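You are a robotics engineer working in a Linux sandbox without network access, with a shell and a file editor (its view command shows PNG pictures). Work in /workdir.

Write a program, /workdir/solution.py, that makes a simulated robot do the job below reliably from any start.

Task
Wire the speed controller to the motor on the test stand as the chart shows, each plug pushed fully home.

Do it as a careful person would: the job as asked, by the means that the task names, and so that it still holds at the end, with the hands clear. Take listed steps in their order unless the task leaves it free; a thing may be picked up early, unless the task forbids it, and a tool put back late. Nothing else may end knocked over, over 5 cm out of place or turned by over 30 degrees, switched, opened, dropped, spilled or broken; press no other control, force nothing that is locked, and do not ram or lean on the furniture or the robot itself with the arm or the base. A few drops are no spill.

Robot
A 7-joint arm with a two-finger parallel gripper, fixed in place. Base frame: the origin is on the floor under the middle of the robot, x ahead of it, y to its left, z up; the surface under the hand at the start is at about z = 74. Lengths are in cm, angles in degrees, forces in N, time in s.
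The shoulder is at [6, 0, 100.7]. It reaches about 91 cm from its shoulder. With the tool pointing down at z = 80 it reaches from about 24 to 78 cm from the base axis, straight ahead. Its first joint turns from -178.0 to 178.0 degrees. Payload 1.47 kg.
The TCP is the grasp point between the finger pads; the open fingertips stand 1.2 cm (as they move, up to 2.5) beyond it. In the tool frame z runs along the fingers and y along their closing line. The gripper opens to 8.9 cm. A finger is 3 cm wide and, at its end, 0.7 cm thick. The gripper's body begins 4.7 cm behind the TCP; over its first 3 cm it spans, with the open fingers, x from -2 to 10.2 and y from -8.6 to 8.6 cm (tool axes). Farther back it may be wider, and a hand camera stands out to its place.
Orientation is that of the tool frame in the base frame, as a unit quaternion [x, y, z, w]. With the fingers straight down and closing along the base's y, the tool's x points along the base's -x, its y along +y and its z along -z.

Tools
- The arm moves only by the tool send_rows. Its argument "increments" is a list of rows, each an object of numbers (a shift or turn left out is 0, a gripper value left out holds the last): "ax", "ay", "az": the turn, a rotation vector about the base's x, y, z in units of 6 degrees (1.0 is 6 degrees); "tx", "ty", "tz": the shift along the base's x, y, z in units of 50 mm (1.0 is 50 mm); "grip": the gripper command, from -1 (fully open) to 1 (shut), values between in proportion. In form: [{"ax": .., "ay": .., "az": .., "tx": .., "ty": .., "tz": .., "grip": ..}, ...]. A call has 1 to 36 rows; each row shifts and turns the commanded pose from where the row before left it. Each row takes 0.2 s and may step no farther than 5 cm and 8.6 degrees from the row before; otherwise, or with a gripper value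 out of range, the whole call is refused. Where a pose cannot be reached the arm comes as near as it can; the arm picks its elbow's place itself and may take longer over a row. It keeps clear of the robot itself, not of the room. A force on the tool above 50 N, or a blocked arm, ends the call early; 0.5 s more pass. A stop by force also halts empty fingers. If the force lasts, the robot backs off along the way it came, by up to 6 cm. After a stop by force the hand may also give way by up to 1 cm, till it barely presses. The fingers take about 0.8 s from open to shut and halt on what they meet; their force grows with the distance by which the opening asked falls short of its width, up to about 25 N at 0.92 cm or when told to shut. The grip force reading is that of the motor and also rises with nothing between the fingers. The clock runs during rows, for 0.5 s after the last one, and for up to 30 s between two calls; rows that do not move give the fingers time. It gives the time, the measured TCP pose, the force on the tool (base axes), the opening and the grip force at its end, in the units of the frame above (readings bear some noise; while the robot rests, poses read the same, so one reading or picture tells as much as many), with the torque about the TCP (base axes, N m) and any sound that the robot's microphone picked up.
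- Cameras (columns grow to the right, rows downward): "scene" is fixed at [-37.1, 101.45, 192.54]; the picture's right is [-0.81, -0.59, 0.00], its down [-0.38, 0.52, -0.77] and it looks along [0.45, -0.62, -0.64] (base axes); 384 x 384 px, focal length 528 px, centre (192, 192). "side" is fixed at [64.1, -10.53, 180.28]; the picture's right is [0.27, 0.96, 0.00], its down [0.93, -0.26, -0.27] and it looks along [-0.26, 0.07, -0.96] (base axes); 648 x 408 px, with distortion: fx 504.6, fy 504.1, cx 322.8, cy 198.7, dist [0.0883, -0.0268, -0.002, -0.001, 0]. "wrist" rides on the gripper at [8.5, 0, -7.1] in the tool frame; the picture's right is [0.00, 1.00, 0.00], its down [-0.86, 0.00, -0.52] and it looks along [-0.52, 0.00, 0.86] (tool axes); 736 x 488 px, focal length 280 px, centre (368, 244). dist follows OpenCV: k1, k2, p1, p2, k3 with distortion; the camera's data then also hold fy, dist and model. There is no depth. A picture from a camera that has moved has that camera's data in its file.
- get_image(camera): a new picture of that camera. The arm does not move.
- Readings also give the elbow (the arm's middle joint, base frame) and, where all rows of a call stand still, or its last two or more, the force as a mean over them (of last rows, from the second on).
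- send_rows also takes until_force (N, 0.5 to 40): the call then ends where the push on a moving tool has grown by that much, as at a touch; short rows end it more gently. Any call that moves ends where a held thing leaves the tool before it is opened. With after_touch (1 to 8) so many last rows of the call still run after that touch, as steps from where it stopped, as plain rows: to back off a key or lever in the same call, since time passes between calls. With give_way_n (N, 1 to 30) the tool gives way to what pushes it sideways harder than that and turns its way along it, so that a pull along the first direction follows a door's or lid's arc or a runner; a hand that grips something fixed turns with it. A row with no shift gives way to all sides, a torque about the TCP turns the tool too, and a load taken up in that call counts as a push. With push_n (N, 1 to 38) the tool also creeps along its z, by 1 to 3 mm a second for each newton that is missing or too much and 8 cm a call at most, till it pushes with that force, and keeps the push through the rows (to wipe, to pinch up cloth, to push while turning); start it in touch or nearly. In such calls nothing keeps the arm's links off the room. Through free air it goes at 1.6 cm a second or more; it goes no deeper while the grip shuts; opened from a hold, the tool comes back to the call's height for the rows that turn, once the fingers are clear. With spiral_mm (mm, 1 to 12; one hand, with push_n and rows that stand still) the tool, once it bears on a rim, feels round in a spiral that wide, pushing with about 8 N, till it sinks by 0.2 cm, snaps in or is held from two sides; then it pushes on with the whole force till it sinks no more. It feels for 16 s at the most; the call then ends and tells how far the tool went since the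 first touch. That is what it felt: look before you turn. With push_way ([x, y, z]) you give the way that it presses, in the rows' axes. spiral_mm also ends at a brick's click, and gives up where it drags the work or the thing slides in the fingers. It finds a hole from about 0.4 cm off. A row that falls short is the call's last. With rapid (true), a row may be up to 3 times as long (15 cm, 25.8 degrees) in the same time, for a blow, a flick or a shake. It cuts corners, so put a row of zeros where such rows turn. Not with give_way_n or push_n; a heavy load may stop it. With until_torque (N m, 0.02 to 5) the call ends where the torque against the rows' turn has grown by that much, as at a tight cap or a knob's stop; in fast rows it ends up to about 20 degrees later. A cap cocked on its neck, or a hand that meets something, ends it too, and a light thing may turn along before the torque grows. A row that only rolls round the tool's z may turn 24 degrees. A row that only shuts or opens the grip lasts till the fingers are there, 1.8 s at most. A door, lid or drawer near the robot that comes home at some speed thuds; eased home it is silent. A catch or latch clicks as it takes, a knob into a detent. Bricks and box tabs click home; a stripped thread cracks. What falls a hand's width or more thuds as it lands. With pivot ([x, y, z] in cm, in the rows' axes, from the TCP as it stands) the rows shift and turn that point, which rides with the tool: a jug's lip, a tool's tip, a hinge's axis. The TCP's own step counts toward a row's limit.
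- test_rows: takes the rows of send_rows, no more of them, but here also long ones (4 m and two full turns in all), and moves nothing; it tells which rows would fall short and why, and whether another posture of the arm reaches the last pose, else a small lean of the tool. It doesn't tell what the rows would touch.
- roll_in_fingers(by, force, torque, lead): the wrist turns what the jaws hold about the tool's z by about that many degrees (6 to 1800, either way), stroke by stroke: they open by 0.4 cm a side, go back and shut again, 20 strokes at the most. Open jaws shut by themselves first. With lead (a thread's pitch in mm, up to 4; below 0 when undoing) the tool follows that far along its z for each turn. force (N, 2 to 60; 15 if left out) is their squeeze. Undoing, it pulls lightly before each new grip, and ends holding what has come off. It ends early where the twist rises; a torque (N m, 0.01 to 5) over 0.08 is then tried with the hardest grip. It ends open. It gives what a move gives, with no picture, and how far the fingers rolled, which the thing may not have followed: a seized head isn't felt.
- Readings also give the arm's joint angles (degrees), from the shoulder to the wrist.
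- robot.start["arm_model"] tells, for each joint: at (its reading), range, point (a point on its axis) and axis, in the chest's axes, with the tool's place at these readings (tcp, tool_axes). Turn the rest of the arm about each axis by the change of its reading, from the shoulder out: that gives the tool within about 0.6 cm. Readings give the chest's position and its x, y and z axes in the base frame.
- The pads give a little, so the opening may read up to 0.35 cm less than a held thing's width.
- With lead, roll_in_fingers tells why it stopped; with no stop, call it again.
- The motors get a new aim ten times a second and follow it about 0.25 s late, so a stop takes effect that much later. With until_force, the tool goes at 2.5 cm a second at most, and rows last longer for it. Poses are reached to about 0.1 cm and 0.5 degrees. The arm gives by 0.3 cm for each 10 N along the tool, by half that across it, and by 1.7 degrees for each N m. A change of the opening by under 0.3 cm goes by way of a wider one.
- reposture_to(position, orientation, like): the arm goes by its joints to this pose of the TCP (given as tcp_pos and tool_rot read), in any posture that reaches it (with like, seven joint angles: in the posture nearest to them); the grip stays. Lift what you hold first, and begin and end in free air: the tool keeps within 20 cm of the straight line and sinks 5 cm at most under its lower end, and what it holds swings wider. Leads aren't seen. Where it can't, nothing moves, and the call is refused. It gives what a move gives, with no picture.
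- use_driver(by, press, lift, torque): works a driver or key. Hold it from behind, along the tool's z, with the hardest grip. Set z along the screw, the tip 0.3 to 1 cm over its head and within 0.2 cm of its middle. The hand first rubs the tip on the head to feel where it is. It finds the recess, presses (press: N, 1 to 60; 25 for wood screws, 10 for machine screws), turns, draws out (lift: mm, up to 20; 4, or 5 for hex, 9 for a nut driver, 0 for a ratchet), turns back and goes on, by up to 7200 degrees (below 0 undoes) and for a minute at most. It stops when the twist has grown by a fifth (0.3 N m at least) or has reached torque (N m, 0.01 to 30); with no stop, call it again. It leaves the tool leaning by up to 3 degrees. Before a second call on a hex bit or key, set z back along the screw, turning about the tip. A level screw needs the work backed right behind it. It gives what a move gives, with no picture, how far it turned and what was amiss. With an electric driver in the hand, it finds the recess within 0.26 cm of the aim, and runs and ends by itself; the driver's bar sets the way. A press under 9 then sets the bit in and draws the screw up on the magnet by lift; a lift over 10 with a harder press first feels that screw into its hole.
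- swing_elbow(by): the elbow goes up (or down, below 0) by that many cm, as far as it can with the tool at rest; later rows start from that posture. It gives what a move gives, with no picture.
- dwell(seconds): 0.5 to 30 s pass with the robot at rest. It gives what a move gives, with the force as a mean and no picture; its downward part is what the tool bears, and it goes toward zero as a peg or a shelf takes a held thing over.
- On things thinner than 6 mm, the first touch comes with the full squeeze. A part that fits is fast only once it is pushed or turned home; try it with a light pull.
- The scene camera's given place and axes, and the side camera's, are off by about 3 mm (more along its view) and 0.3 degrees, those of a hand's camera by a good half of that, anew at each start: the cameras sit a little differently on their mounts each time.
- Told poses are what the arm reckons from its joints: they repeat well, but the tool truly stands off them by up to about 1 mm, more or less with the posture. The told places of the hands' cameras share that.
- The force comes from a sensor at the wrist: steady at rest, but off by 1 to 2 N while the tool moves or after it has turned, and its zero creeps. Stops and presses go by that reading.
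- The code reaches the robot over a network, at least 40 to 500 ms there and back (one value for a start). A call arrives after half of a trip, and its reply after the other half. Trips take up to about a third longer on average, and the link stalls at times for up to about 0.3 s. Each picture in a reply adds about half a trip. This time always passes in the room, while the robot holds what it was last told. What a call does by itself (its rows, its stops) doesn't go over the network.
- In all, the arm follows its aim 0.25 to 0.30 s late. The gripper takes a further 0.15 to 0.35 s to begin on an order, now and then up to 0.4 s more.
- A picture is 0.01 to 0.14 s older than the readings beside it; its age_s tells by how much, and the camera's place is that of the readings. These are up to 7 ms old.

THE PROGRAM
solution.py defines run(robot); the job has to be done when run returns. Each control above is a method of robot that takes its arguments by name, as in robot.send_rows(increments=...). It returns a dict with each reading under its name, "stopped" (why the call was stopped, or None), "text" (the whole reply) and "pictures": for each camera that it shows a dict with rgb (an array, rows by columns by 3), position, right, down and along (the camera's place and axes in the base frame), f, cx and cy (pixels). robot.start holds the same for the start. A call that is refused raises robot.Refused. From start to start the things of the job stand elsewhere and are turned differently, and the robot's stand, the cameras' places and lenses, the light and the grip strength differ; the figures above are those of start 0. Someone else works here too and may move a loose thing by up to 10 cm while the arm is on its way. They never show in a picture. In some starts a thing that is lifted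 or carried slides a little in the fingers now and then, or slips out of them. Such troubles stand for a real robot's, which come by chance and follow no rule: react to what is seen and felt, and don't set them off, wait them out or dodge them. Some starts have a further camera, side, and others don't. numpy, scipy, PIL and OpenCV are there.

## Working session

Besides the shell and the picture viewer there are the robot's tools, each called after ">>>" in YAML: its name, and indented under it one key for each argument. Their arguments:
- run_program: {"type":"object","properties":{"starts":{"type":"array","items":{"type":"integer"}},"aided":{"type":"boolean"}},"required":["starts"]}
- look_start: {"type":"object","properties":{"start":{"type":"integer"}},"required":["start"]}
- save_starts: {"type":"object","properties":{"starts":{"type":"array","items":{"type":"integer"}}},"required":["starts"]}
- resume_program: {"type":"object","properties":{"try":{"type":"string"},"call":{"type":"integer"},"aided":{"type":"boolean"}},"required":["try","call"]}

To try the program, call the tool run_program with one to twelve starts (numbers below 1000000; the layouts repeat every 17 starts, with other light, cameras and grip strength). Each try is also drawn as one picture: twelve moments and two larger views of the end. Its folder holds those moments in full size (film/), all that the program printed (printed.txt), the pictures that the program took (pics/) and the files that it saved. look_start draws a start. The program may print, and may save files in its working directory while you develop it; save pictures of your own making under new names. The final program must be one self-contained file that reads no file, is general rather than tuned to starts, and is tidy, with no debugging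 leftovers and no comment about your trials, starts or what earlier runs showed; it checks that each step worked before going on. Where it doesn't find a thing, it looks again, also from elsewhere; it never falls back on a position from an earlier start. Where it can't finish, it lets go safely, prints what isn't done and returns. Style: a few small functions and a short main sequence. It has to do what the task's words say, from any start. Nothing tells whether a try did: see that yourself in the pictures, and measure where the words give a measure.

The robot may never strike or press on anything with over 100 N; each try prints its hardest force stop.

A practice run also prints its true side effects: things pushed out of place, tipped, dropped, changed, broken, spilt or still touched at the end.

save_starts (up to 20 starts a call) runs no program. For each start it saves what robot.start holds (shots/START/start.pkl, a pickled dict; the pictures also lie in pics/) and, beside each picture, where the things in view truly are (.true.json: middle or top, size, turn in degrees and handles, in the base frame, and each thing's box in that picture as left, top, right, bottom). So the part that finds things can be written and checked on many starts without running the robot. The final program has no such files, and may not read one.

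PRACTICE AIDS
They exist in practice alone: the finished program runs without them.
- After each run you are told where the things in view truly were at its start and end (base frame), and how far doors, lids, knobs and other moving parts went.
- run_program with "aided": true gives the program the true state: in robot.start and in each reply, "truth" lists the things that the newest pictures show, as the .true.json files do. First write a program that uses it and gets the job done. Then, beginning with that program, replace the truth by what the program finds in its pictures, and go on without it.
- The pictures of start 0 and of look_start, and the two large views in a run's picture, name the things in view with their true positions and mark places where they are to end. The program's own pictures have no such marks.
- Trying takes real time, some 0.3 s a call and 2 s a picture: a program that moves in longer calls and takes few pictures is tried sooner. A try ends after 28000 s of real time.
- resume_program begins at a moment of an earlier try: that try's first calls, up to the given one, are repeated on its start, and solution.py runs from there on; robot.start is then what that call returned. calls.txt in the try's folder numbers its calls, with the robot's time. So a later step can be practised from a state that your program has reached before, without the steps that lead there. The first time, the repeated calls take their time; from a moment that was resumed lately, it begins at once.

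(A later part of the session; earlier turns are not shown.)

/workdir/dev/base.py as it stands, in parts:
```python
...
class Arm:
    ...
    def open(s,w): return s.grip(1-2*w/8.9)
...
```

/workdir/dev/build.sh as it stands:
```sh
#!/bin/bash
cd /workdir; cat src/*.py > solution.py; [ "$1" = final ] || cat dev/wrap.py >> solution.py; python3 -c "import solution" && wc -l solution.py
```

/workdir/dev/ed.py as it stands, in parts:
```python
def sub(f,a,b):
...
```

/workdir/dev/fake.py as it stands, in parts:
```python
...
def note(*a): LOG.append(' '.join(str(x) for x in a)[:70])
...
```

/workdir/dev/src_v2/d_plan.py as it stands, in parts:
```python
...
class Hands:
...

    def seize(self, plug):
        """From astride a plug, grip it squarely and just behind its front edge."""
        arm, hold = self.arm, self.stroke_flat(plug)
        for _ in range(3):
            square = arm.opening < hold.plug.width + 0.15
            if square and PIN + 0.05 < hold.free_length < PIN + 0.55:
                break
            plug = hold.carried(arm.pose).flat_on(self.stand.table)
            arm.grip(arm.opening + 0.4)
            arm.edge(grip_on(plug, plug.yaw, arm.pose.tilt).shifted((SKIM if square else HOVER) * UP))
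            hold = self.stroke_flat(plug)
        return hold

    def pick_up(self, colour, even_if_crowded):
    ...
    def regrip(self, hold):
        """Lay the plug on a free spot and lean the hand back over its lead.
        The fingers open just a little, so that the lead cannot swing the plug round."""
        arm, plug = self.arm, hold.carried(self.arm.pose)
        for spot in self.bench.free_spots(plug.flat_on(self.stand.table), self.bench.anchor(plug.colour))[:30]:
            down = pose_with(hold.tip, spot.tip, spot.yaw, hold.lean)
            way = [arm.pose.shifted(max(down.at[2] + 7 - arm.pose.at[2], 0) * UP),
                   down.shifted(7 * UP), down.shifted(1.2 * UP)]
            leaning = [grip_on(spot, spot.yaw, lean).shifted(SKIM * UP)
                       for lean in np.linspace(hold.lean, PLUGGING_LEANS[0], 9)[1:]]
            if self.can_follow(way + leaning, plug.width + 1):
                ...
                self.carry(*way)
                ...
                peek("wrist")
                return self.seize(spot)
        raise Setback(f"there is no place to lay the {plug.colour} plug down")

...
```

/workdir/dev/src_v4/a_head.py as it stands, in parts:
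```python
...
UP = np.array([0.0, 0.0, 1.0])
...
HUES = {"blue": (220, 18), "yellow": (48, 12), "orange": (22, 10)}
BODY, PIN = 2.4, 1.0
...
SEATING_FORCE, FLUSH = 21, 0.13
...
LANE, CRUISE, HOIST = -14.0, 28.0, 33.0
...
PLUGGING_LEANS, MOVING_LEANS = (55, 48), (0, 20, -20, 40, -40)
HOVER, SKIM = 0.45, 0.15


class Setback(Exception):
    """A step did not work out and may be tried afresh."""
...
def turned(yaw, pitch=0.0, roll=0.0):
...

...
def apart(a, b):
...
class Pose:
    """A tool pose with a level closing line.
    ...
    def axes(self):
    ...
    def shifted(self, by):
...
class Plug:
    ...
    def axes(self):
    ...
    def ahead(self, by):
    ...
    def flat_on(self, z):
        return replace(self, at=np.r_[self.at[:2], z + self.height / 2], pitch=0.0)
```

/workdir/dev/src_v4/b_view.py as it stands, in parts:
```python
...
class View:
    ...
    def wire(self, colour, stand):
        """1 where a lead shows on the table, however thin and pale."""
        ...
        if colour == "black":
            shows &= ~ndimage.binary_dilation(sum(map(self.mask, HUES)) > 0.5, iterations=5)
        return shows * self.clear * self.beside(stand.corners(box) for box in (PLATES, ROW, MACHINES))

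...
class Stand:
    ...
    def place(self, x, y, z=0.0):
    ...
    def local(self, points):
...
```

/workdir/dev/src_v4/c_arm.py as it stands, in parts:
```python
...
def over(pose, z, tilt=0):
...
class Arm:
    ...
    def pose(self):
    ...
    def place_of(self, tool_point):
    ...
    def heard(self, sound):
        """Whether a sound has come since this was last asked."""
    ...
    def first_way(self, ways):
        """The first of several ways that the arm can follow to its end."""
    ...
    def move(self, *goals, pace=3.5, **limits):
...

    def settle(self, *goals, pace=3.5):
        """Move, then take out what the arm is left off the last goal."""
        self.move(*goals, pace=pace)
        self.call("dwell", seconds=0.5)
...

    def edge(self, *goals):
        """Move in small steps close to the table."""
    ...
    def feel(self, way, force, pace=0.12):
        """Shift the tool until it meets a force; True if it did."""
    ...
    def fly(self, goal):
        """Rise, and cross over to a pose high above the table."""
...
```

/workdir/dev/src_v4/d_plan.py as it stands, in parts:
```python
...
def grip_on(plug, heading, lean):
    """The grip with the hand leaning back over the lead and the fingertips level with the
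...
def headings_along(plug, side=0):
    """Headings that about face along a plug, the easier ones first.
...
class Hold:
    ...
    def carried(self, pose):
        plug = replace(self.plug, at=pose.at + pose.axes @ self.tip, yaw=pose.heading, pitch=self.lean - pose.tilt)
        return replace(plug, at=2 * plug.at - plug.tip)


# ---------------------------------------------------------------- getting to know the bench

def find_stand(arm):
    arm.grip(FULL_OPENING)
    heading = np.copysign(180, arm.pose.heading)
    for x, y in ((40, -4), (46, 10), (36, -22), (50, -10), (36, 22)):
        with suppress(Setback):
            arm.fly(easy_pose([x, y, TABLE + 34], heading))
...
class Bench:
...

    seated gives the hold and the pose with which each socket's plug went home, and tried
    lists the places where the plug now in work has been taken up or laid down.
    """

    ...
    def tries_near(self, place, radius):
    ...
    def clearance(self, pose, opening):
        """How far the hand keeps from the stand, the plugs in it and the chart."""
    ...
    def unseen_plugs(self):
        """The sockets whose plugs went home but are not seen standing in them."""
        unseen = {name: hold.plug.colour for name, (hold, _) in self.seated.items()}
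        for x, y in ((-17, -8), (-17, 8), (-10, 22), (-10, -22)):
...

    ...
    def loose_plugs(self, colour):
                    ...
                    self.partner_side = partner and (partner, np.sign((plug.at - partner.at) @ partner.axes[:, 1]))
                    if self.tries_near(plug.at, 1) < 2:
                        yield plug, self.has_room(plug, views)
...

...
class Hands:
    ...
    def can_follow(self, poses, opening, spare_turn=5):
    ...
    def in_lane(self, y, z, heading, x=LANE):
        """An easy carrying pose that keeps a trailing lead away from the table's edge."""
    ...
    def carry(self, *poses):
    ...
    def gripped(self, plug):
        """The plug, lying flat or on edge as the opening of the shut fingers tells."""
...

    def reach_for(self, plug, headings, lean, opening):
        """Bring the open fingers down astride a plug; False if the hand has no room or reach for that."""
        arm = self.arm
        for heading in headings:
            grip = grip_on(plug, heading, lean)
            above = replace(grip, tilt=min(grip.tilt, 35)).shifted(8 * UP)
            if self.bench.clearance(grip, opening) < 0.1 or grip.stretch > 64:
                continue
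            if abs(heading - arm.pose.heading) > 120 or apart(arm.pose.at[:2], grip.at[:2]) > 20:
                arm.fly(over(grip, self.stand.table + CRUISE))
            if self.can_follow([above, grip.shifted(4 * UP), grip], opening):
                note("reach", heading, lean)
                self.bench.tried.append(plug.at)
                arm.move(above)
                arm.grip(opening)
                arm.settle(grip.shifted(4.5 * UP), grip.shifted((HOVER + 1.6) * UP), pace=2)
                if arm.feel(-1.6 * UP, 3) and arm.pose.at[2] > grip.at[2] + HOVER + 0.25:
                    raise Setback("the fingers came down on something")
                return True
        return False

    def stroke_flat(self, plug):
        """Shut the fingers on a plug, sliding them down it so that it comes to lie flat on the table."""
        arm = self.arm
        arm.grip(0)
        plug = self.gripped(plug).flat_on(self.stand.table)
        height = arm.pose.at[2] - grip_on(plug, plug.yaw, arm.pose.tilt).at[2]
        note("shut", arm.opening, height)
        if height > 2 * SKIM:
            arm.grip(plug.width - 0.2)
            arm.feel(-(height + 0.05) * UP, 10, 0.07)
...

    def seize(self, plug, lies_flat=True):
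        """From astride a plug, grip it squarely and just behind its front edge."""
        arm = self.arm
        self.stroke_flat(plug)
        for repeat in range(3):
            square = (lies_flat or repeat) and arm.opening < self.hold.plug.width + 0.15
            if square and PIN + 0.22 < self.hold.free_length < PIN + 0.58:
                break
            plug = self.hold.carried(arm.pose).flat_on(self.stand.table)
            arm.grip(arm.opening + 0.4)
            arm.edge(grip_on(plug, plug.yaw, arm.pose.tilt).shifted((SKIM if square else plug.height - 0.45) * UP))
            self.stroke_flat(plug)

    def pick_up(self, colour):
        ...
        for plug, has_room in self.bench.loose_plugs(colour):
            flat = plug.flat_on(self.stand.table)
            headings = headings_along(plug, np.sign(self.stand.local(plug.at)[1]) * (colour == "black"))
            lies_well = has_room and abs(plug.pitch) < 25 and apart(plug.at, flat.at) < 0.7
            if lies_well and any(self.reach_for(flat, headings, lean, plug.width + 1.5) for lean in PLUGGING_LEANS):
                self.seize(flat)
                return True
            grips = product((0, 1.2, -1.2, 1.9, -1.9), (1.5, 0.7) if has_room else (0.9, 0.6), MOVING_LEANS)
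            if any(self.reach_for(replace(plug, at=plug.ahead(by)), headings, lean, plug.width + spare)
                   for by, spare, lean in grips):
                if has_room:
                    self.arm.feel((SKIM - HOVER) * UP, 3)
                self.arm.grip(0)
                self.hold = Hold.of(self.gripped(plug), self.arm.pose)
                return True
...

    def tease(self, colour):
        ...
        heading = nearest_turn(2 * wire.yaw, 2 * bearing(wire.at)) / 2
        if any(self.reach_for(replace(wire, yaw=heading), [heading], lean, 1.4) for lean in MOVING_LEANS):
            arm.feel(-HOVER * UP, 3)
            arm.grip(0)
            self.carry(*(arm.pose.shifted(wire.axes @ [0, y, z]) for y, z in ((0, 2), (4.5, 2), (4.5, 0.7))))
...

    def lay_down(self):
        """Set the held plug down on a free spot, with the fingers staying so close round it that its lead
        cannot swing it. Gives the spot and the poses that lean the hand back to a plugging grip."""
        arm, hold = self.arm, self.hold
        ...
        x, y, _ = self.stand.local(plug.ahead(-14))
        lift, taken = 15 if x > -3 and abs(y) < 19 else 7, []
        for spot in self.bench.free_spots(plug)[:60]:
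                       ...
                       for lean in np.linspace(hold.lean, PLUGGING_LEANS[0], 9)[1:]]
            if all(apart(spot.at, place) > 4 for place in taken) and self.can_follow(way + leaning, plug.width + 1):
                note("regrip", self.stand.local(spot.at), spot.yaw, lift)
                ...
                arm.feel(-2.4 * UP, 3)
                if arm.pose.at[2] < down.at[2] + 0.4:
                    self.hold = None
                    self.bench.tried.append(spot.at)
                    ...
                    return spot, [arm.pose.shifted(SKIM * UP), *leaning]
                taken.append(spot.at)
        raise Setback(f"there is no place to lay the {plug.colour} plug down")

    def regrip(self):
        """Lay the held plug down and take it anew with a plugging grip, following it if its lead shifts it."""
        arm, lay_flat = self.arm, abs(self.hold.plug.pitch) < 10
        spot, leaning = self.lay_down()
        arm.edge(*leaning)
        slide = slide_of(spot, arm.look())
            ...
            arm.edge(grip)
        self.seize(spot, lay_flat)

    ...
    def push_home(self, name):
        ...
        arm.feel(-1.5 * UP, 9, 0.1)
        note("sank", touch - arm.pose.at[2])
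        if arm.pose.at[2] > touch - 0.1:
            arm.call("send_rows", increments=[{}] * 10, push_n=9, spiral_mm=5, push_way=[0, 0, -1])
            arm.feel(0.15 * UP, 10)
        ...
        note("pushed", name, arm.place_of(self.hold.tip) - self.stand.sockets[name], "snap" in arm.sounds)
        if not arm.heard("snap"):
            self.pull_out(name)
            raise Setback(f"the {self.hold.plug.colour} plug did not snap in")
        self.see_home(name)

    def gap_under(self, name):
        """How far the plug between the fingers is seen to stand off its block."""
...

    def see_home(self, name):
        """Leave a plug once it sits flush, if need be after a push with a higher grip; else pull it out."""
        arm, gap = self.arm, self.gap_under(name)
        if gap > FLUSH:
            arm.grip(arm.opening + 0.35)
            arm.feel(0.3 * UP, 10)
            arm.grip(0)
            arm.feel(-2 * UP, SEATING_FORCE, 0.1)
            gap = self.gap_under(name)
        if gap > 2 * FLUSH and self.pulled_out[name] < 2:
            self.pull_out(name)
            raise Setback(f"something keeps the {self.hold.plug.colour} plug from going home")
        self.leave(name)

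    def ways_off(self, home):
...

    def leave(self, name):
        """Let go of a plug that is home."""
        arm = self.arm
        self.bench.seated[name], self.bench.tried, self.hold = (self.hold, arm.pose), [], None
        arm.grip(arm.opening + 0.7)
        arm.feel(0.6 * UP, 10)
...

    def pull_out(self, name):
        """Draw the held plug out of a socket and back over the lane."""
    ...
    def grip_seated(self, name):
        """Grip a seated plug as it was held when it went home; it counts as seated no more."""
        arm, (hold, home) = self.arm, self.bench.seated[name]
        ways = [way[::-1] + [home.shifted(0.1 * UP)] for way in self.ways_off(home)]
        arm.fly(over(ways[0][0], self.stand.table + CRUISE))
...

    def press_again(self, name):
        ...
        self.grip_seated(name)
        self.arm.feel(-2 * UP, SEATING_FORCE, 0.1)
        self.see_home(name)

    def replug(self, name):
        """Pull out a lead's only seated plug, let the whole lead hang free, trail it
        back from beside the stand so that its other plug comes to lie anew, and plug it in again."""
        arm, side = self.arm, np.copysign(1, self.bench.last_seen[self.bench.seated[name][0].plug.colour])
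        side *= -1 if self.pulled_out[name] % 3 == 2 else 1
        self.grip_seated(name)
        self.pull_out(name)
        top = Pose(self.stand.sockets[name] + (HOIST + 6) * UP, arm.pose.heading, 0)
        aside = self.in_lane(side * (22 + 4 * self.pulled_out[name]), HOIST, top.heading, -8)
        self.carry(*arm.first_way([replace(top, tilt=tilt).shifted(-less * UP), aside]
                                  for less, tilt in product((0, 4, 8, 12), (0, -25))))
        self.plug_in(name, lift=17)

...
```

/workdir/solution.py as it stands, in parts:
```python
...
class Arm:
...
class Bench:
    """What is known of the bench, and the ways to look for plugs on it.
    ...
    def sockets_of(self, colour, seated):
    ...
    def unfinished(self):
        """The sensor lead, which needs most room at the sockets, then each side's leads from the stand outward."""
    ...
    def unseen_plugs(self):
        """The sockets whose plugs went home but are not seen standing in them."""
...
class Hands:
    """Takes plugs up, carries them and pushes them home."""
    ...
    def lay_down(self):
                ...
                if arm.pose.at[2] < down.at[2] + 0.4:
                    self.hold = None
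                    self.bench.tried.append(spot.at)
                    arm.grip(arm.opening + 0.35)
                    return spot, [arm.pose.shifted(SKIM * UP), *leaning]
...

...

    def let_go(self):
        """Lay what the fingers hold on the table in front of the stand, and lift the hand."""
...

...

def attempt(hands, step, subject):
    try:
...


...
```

View /workdir/v/m.png

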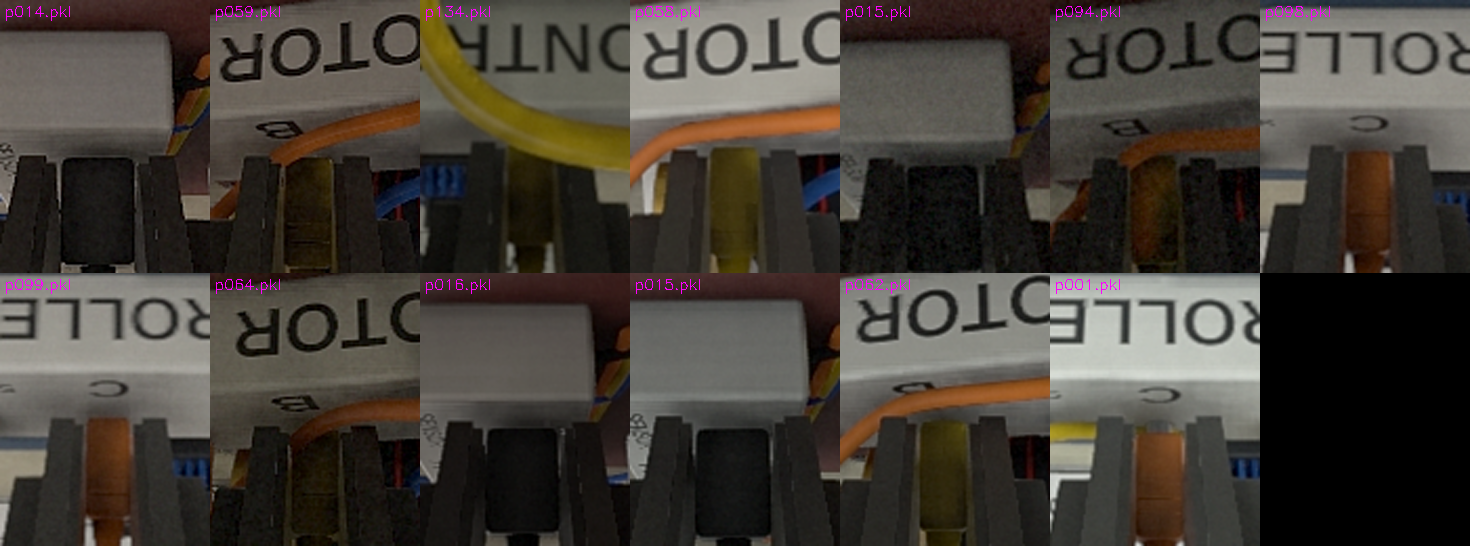

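```bash
cd /workdir && cat dev/ed.py dev/smoke.py && python3 - <<'E'
exec(open('dev/ed.py').read())
sub(B,'''ndimage.binary_dilation(sum(map(self.mask, HUES)) > 0.5, iterations=5)''','''ndimage.binary_dilation(sum(self.wire(other, stand) for other in HUES), iterations=5)''')
sub(A,'''        return replace(self, at=np.r_[self.at[:2], z + self.height / 2], pitch=0.0)
''','''        return replace(self, at=np.r_[self.at[:2], z + self.height / 2], pitch=0.0)

    def resting_on(self, z):
        """The plug taken as lying flat, unless its lead plainly tips or lifts it."""
        level = abs(self.pitch) < (14 if self.colour == "black" else 7)
        return self.flat_on(z) if level and self.at[2] < z + self.height / 2 + 0.7 else self
''')
sub(A,'''HOVER, SKIM = 0.45, 0.15
''','''HOVER, SKIM = 0.45, 0.15

ROUNDS, TRIES_PER_LEAD = 3, 10
''')
sub(D,'''    def reach_for(self, plug, headings, lean, opening):
        """Bring the open fingers down astride a plug; False if the hand has no room or reach for that."""
        arm = self.arm
        for heading in headings:
            grip = grip_on(plug, heading, lean)
            above = replace(grip, tilt=min(grip.tilt, 35)).shifted(8 * UP)
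            if self.bench.clearance(grip, opening) < 0.1 or grip.stretch > 64:
                continue
            if abs(heading - arm.pose.heading) > 120 or apart(arm.pose.at[:2], grip.at[:2]) > 20:
                arm.fly(over(grip, self.stand.table + CRUISE))
            if self.can_follow([above, grip.shifted(4 * UP), grip], opening):
                note("reach", heading, lean)
                self.bench.tried.append(plug.at)
                arm.move(above)
                arm.grip(opening)
                arm.settle(grip.shifted(4.5 * UP), grip.shifted((HOVER + 1.6) * UP), pace=2)
                if arm.feel(-1.6 * UP, 3) and arm.pose.at[2] > grip.at[2] + HOVER + 0.25:
                    raise Setback("the fingers came down on something")
                return True
        return False

    def stroke_flat(self, plug):
        """Shut the fingers on a plug, sliding them down it so that it comes to lie flat on the table."""
        arm = self.arm
        arm.grip(0)
        plug = self.gripped(plug).flat_on(self.stand.table)
        height = arm.pose.at[2] - grip_on(plug, plug.yaw, arm.pose.tilt).at[2]
        note("shut", arm.opening, height)
        if height > 2 * SKIM:
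''','''    def reach_for(self, plug, headings, lean, opening, hover):
        """Bring the open fingers down astride a plug; False if the hand has no room or reach for that."""
        arm, off = self.arm, turned(plug.yaw, plug.pitch / 2)[:, 2]
        for heading in headings:
            grip = grip_on(plug, heading, lean)
            above = replace(grip, tilt=min(grip.tilt, 35)).shifted(4.5 * off + 3.5 * UP)
            if self.bench.clearance(grip, opening) < 0.1 or grip.stretch > 64 or not -43 < grip.tilt < 60:
                continue
            if abs(heading - arm.pose.heading) > 120 or apart(arm.pose.at[:2], grip.at[:2]) > 20:
                arm.fly(over(grip, self.stand.table + CRUISE))
            if self.can_follow([above, grip.shifted(4.5 * off), grip], opening):
                note("reach", heading, lean)
                self.bench.tried.append(plug.at)
                arm.move(above)
                arm.grip(opening)
                arm.settle(grip.shifted(4.5 * off), grip.shifted(2 * off), pace=1, until_force=15)
                if arm.feel((hover - 2) * off, 3) and (arm.pose.at - grip.at) @ off > HOVER + 0.25:
                    raise Setback("the fingers came down on something")
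                return True
        return False

    def shut_on(self, plug):
        """Shut the fingers on a plug, sliding them down a level one so that it comes to lie flat on the table."""
        arm = self.arm
        arm.grip(0)
        plug = self.gripped(plug).resting_on(self.stand.table)
        height = arm.pose.at[2] - grip_on(plug, plug.yaw, arm.pose.tilt).at[2]
        note("shut", arm.opening, height)
        if height > 2 * SKIM and not plug.pitch:
''')
sub(D,'''    def seize(self, plug, lies_flat=True):
        """From astride a plug, grip it squarely and just behind its front edge."""
        arm = self.arm
        self.stroke_flat(plug)
        for repeat in range(3):
            square = (lies_flat or repeat) and arm.opening < self.hold.plug.width + 0.15
            if square and PIN + 0.22 < self.hold.free_length < PIN + 0.58:
                break
            plug = self.hold.carried(arm.pose).flat_on(self.stand.table)
            arm.grip(arm.opening + 0.4)
            arm.edge(grip_on(plug, plug.yaw, arm.pose.tilt).shifted((SKIM if square else plug.height - 0.45) * UP))
            self.stroke_flat(plug)
''','''    def seize(self, plug):
        """From astride a plug, grip it squarely and just behind its front edge."""
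        arm = self.arm
        self.shut_on(plug)
        for _ in range(3):
            square = arm.opening < self.hold.plug.width + 0.09
            if square and PIN + 0.18 < self.hold.free_length < PIN + 0.58:
                break
            plug = self.hold.carried(arm.pose).resting_on(self.stand.table)
            arm.grip(arm.opening + 0.4)
            arm.edge(grip_on(plug, plug.yaw, self.hold.lean).shifted((SKIM if square else plug.height - 0.45) * UP))
            self.shut_on(plug)
''')
sub(D,'''            flat = plug.flat_on(self.stand.table)
            headings = headings_along(plug, np.sign(self.stand.local(plug.at)[1]) * (colour == "black"))
            lies_well = has_room and abs(plug.pitch) < 25 and apart(plug.at, flat.at) < 0.7
            if lies_well and any(self.reach_for(flat, headings, lean, plug.width + 1.5) for lean in PLUGGING_LEANS):
                self.seize(flat)
                return True
            grips = product((0, 1.2, -1.2, 1.9, -1.9), (1.5, 0.7) if has_room else (0.9, 0.6), MOVING_LEANS)
            if any(self.reach_for(replace(plug, at=plug.ahead(by)), headings, lean, plug.width + spare)
                   for by, spare, lean in grips):
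                if has_room:
                    self.arm.feel((SKIM - HOVER) * UP, 3)
                self.arm.grip(0)
''','''            plug = plug.resting_on(self.stand.table) if has_room else plug
            headings = headings_along(plug, np.sign(self.stand.local(plug.at)[1]) * (colour == "black"))
            leans = PLUGGING_LEANS if has_room and self.bench.tries_near(plug.at, 2.5) < 2 else ()
            if any(self.reach_for(plug, headings, lean, plug.width + 1.5, SKIM if plug.pitch else HOVER)
                   for lean in leans):
                self.seize(plug)
                return True
            spares, hover = ((1.5, 0.7), SKIM) if has_room else ((0.9, 0.6), HOVER)
            if any(self.reach_for(replace(plug, at=plug.ahead(by)), headings, lean, plug.width + spare, hover)
                   for by, spare, lean in product((0, 1.2, -1.2, 1.9, -1.9), spares, MOVING_LEANS)):
                self.arm.grip(0)
''')
sub(D,'''if self.tries_near(plug.at, 1) < 2:''','''if self.tries_near(plug.at, 1) < 3:''')
sub(D,'''[heading], lean, 1.4) for lean in MOVING_LEANS):
            arm.feel(-HOVER * UP, 3)
''','''[heading], lean, 1.4, hover=0) for lean in MOVING_LEANS):
''')
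sub(C,'''    def settle(self, *goals, pace=3.5):
        """Move, then take out what the arm is left off the last goal."""
        self.move(*goals, pace=pace)''','''    def settle(self, *goals, **manner):
        """Move, then take out what the arm is left off the last goal."""
        self.move(*goals, **manner)''')
sub(D,'''        cannot swing it. Gives the spot and the poses that lean the hand back to a plugging grip."""''','''        cannot swing it. A touch that comes early counts as the table once a second spot gives the same.
        Gives the spot and the poses that lean the hand back to a plugging grip."""''')
sub(D,'''        lift, taken = 15 if x > -3 and abs(y) < 19 else 7, []''','''        lift, touches = 15 if x > -3 and abs(y) < 19 else 7, []''')
sub(D,'''            if all(apart(spot.at, place) > 4 for place in taken) and self.can_follow(way + leaning, plug.width + 1):''','''            if all(apart(down.at, touch) > 3 for touch in touches) and self.can_follow(way + leaning, plug.width + 1):''')
sub(D,'''                if arm.pose.at[2] < down.at[2] + 0.4:
''','''                if arm.pose.at[2] < down.at[2] + 0.4 or any(abs(arm.pose.at[2] - z) < 0.15 for _, _, z in touches):
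''')
sub(D,'''                taken.append(spot.at)
''','''                touches.append(arm.pose.at)
''')
sub(D,'''        arm, lay_flat = self.arm, abs(self.hold.plug.pitch) < 10
        spot, leaning = self.lay_down()
''','''        arm, plug = self.arm, self.hold.plug
        spot, leaning = self.lay_down()
        if plug.pitch > 14:
            raise Setback(f"the {plug.colour} lead may tip its plug up again")
''')
sub(D,'''        self.seize(spot, lay_flat)''','''        self.seize(spot)''')
sub(D,'''        note("sank", touch - arm.pose.at[2])
        if arm.pose.at[2] > touch - 0.1:
''','''        sunk = touch - arm.pose.at[2]
        note("sank", sunk)
        if sunk < 0.1:
''')
sub(D,'''        if not arm.heard("snap"):
            self.pull_out(name)
            raise Setback(f"the {self.hold.plug.colour} plug did not snap in")
        self.see_home(name)
''','''        home, depth = arm.pose, self.stand.top - arm.place_of(self.hold.tip)[2]
        if "snap" not in arm.sounds and sunk > 0.15 and depth > PIN / 2:
            self.push_higher()
        if not arm.heard("snap"):
            self.pull_out(name)
            raise Setback(f"the {self.hold.plug.colour} plug did not snap in")
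        self.see_home(name, home)

    def push_higher(self):
        """Push a plug that stands in its socket with a grip that clears any lead lying on the block."""
        arm = self.arm
        arm.grip(arm.opening + 0.35)
        arm.feel(-0.9 * arm.axes[:, 0], 10)
        arm.grip(0)
        self.gripped(self.hold.plug)
        arm.feel(-2 * UP, SEATING_FORCE, 0.1)
        note("higher", arm.opening, "snap" in arm.sounds)
''')
sub(D,'''    def see_home(self, name):
        """Leave a plug once it sits flush, if need be after a push with a higher grip; else pull it out."""
        arm, gap = self.arm, self.gap_under(name)
        if gap > FLUSH:
            arm.grip(arm.opening + 0.35)
            arm.feel(0.3 * UP, 10)
            arm.grip(0)
            arm.feel(-2 * UP, SEATING_FORCE, 0.1)
            gap = self.gap_under(name)
        if gap > 2 * FLUSH and self.pulled_out[name] < 2:
            self.pull_out(name)
            raise Setback(f"something keeps the {self.hold.plug.colour} plug from going home")
        self.leave(name)
''','''    def see_home(self, name, home):
        """Leave a plug once it sits flush, in doubt after a push with a higher grip; else pull it out."""
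        gap = self.gap_under(name)
        if abs(gap) > FLUSH:
            self.push_higher()
            gap = self.gap_under(name)
        if gap > 2 * FLUSH and self.pulled_out[name] < 5:
            self.pull_out(name)
            raise Setback(f"something keeps the {self.hold.plug.colour} plug from going home")
        self.bench.seated[name], self.bench.tried, self.hold = Seat(self.hold, home, gap), [], None
        self.leave()
''')
sub(D,'''    def leave(self, name):
        """Let go of a plug that is home."""
        arm = self.arm
        self.bench.seated[name], self.bench.tried, self.hold = (self.hold, arm.pose), [], None
''','''    def leave(self):
        """Let go of a plug that is home."""
        arm = self.arm
''')
sub(D,'''        return replace(plug, at=2 * plug.at - plug.tip)
''','''        return replace(plug, at=2 * plug.at - plug.tip)


@dataclass
class Seat:
    """The hold and the pose with which a plug went home, and the gap seen under it."""
    hold: Hold
    home: Pose
    gap: float
''')
sub(D,'''    seated gives the hold and the pose with which each socket's plug went home, and tried
    lists the places where the plug now in work has been taken up or laid down.''','''    seated gives the Seat of each socket that has its plug, and tried lists the places
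    where the plug now in work has been taken up or laid down.''')
sub(D,'''{name: hold.plug.colour for name, (hold, _) in self.seated.items()}''','''{name: seat.hold.plug.colour for name, seat in self.seated.items()}''')
sub(D,'''        arm, (hold, home) = self.arm, self.bench.seated[name]
''','''        arm, hold, home = self.arm, self.bench.seated[name].hold, self.bench.seated[name].home
''')
sub(D,'''        self.arm.feel(-2 * UP, SEATING_FORCE, 0.1)
        self.see_home(name)
''','''        self.arm.feel(-2 * UP, SEATING_FORCE, 0.1)
        self.see_home(name, self.arm.pose)

    def hoist(self, y_from, x_to, y_to):
        """Lift the held plug till its whole lead hangs free over the stand, and take it aside."""
        top = Pose(self.stand.place(2, y_from, HOIST + 9), self.arm.pose.heading, 0)
        aside = self.in_lane(y_to, HOIST, top.heading, x_to)
        self.carry(*self.arm.first_way([replace(top, tilt=tilt).shifted(-less * UP), aside]
                                       for less, tilt in product((0, 4, 8, 12), (0, -25))))
''')
sub(D,'''        arm, side = self.arm, np.copysign(1, self.bench.last_seen[self.bench.seated[name][0].plug.colour])
''','''        side = np.copysign(1, self.bench.last_seen[self.bench.seated[name].hold.plug.colour])
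''')
sub(D,'''        top = Pose(self.stand.sockets[name] + (HOIST + 6) * UP, arm.pose.heading, 0)
        aside = self.in_lane(side * (22 + 4 * self.pulled_out[name]), HOIST, top.heading, -8)
        self.carry(*arm.first_way([replace(top, tilt=tilt).shifted(-less * UP), aside]
                                  for less, tilt in product((0, 4, 8, 12), (0, -25))))
''','''        self.hoist(self.stand.local(self.stand.sockets[name])[1], -8, side * min(22 + 4 * self.pulled_out[name], 38))
''')
E
sed -n '/def plug_in/,$p' src/d_plan.py | head -5
```

```text
def sub(f,a,b):
    s=open(f).read(); assert s.count(a)==1,(f,a,s.count(a)); open(f,'w').write(s.replace(a,b))
A,B,C,D,W='src/a_head.py','src/b_view.py','src/c_arm.py','src/d_plan.py','dev/wrap.py'
exec(open('dev/fake.py').read().split("if __name__")[0])
for run,k,n,c,h in (('020_start32',0,('motor','C'),'orange',-180),('021_start32',1,('controller','C'),'orange',-180),('014_start25',2,('motor','B'),'yellow',165)):
    st,m=setup('013'+run[3:]); print(slide_of(Plug(c,st.sockets[n]+1.2*UP,h,90),V(run,k,m)))
slide_of=lambda p,v:-0.11
Bench.examine=lambda s,g:(replace(g,match=.9),[s.overview])
for c in ('blue','black'):
    b,h=make('008_start4',7 if c=='blue' else 8); LOG.clear()
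    for _ in range(2): attempt(h,h.connect,c)
    FLUSH=.1
    check_plugs(b,h); attempt(h,h.replug,list(b.seated)[0]); h.let_go(); print(b.seated.keys(),[l[:50] for l in LOG if 'SETB' in l])
    def plug_in(self, name, lift):
        for _ in range(2):
            if not self.hold.can_go_home:
                self.regrip()
            self.ferry(name, lift)
```

```bash
cd /workdir && python3 - <<'E'
exec(open('dev/ed.py').read())
s=open(D).read()
a=s.index('    def let_go(self):'); b=s.index('        self.hold = None\n        with suppress(Setback):\n            arm.grip(min')
s=s[:a]+'''    def unhook(self):
        """Lift a loose lead off the stand if it has stopped the hand."""
        y = self.stand.local(self.arm.pose.at)[1]
        if self.arm.reading["stopped"] and not self.bench.sockets_of(self.hold.plug.colour, seated=True):
            note("unhook")
            self.hoist(np.clip(y, -14, 14), -3, np.copysign(27, y))

    def lower(self):
        """Bring the hand down close to the table, just in front of the stand."""
        x, y, z = self.stand.local(self.arm.pose.at)
        self.carry(*(self.in_lane(y, height, self.arm.pose.heading, min(x, -11)) for height in (max(z, 10), 6)))
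        self.arm.feel(-3.5 * UP, 2)

    def let_go(self):
        """Lay what the fingers hold on the table, and lift the hand."""
        arm = self.arm
        for step in (self.unhook, self.lay_down, self.lower):
            if self.hold and arm.opening > 0.2 and self.stand.local(arm.pose.at)[2] > 4:
                with suppress(Setback):
                    step()
'''+s[b:]
a=s.index('def attempt(hands')
s=s[:a]+'''def attempt(hands, step, *subject):
    try:
        step(*subject)
    except Setback as setback:
        note("SETBACK", setback)
        hands.let_go()


def check_plugs(bench, hands):
    """Feel for each plug that is not seen in its socket, and for all if one was heard to come out."""
    popped = bench.arm.heard("pop")
    for name in bench.unseen_plugs() or list(bench.seated) * popped:
        attempt(hands, hands.press_again, name)


def wire_up(bench, hands):
    for colour, _ in product(bench.unfinished(), range(TRIES_PER_LEAD)):
        if colour in bench.unfinished():
            attempt(hands, hands.connect, colour)
        if "pop" in bench.arm.sounds:
            attempt(hands, check_plugs, bench, hands)


def report(bench):
    for colour, wiring in bench.chart.wiring.items():
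        for unit, label in wiring.items():
            if (unit, label) not in bench.seated or bench.seated[unit, label].gap > 2 * FLUSH:
                print(f"Not done: the {colour} lead is not fully home in the {unit}'s socket {label}.")


def run(robot):
    try:
        bench = Bench(Arm(robot))
    except Setback as setback:
        print(f"Not done: no lead is plugged in, because {setback}.")
        return
    hands = Hands(bench)
    for _ in range(ROUNDS):
        wire_up(bench, hands)
        attempt(hands, check_plugs, bench, hands)
        if not bench.unfinished() and "pop" not in bench.arm.sounds:
            break
    attempt(hands, bench.survey, -4, 0)
    report(bench)
'''
open(D,'w').write(s)
E
python3 dev/smoke.py && dev/build.sh; grep -c . solution.py; grep -h "robot refused\|fell short" runs/023_*/log.txt | wc -l; grep -H -A1 "REFUSED" runs/023_start{35,44,48}/moves.txt | cut -c1-220; grep -H -B2 "REFUSED" runs/023_start{35,44,48}/moves.txt | cut -c1-220
```

```text
-0.44999999999999973
-0.125
-0.09999999999999964
dict_keys([('controller', 'A'), ('motor', 'A')]) []
dict_keys([('controller', 'sensor'), ('motor', 'sensor')]) []
1418 solution.py
1185
12
runs/023_start35/moves.txt:c29 reposture_to REFUSED it found no way there; nothing moved
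runs/023_start35/moves.txt-c30 dwell 0 {'seconds': 0.5} t49.7 [27.14, -23.52, 102.26] F[-1.6, -0.4, 2.7] w8.88 q[-15, -57, -36, 150, -16, 62, -36]  
--
runs/023_start44/moves.txt:c431 reposture_to REFUSED it found no way there; nothing moved
runs/023_start44/moves.txt-c432 send_rows 2 {} t1016.8 [34.22, -16.72, 102.0] F[-0.5, 0.9, -0.2] w8.84 q[-164, 65, 139, 151, -36, 64, -2]  
--
runs/023_start48/moves.txt:c415 reposture_to REFUSED it found no way there; nothing moved
runs/023_start48/moves.txt-c416 send_rows 2 {} t866.4 [24.41, -16.57, 102.3] F[-0.9, -0.2, 1.0] w8.89 q[50, 42, -143, 142, -132, -84, 69]  
runs/023_start35/moves.txt-c28 pic 6 []
runs/023_start35/moves.txt-c29 send_rows 26 {} t48.2 [27.15, -23.51, 102.24] F[-1.5, 0.2, 2.4] w8.88 q[-14, -57, -36, 150, -16, 62, -36]  
runs/023_start35/moves.txt:c29 reposture_to REFUSED it found no way there; nothing moved
--
runs/023_start44/moves.txt-c430 send_rows 13 {} t1008.4 [49.52, -19.16, 102.04] F[0.2, 0.3, -0.1] w1.8 q[-121, 32, 110, 118, -33, 67, -166]  
runs/023_start44/moves.txt-c431 send_rows 25 {} t1014.3 [34.21, -16.71, 102.0] F[-0.4, 0.7, -0.1] w1.8 q[-164, 65, 139, 151, -36, 64, -3]  
runs/023_start44/moves.txt:c431 reposture_to REFUSED it found no way there; nothing moved
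--
runs/023_start48/moves.txt-c414 send_rows 13 {} t858.3 [41.1, -19.38, 102.02] F[-0.1, 0.0, 0.3] w1.79 q[111, 5, -148, 112, -166, -52, -28]  
runs/023_start48/moves.txt-c415 send_rows 25 {} t864.1 [24.39, -16.57, 102.3] F[-1.1, -0.1, 0.8] w1.79 q[50, 42, -143, 142, -132, -84, 69]  
runs/023_start48/moves.txt:c415 reposture_to REFUSED it found no way there; nothing moved
```

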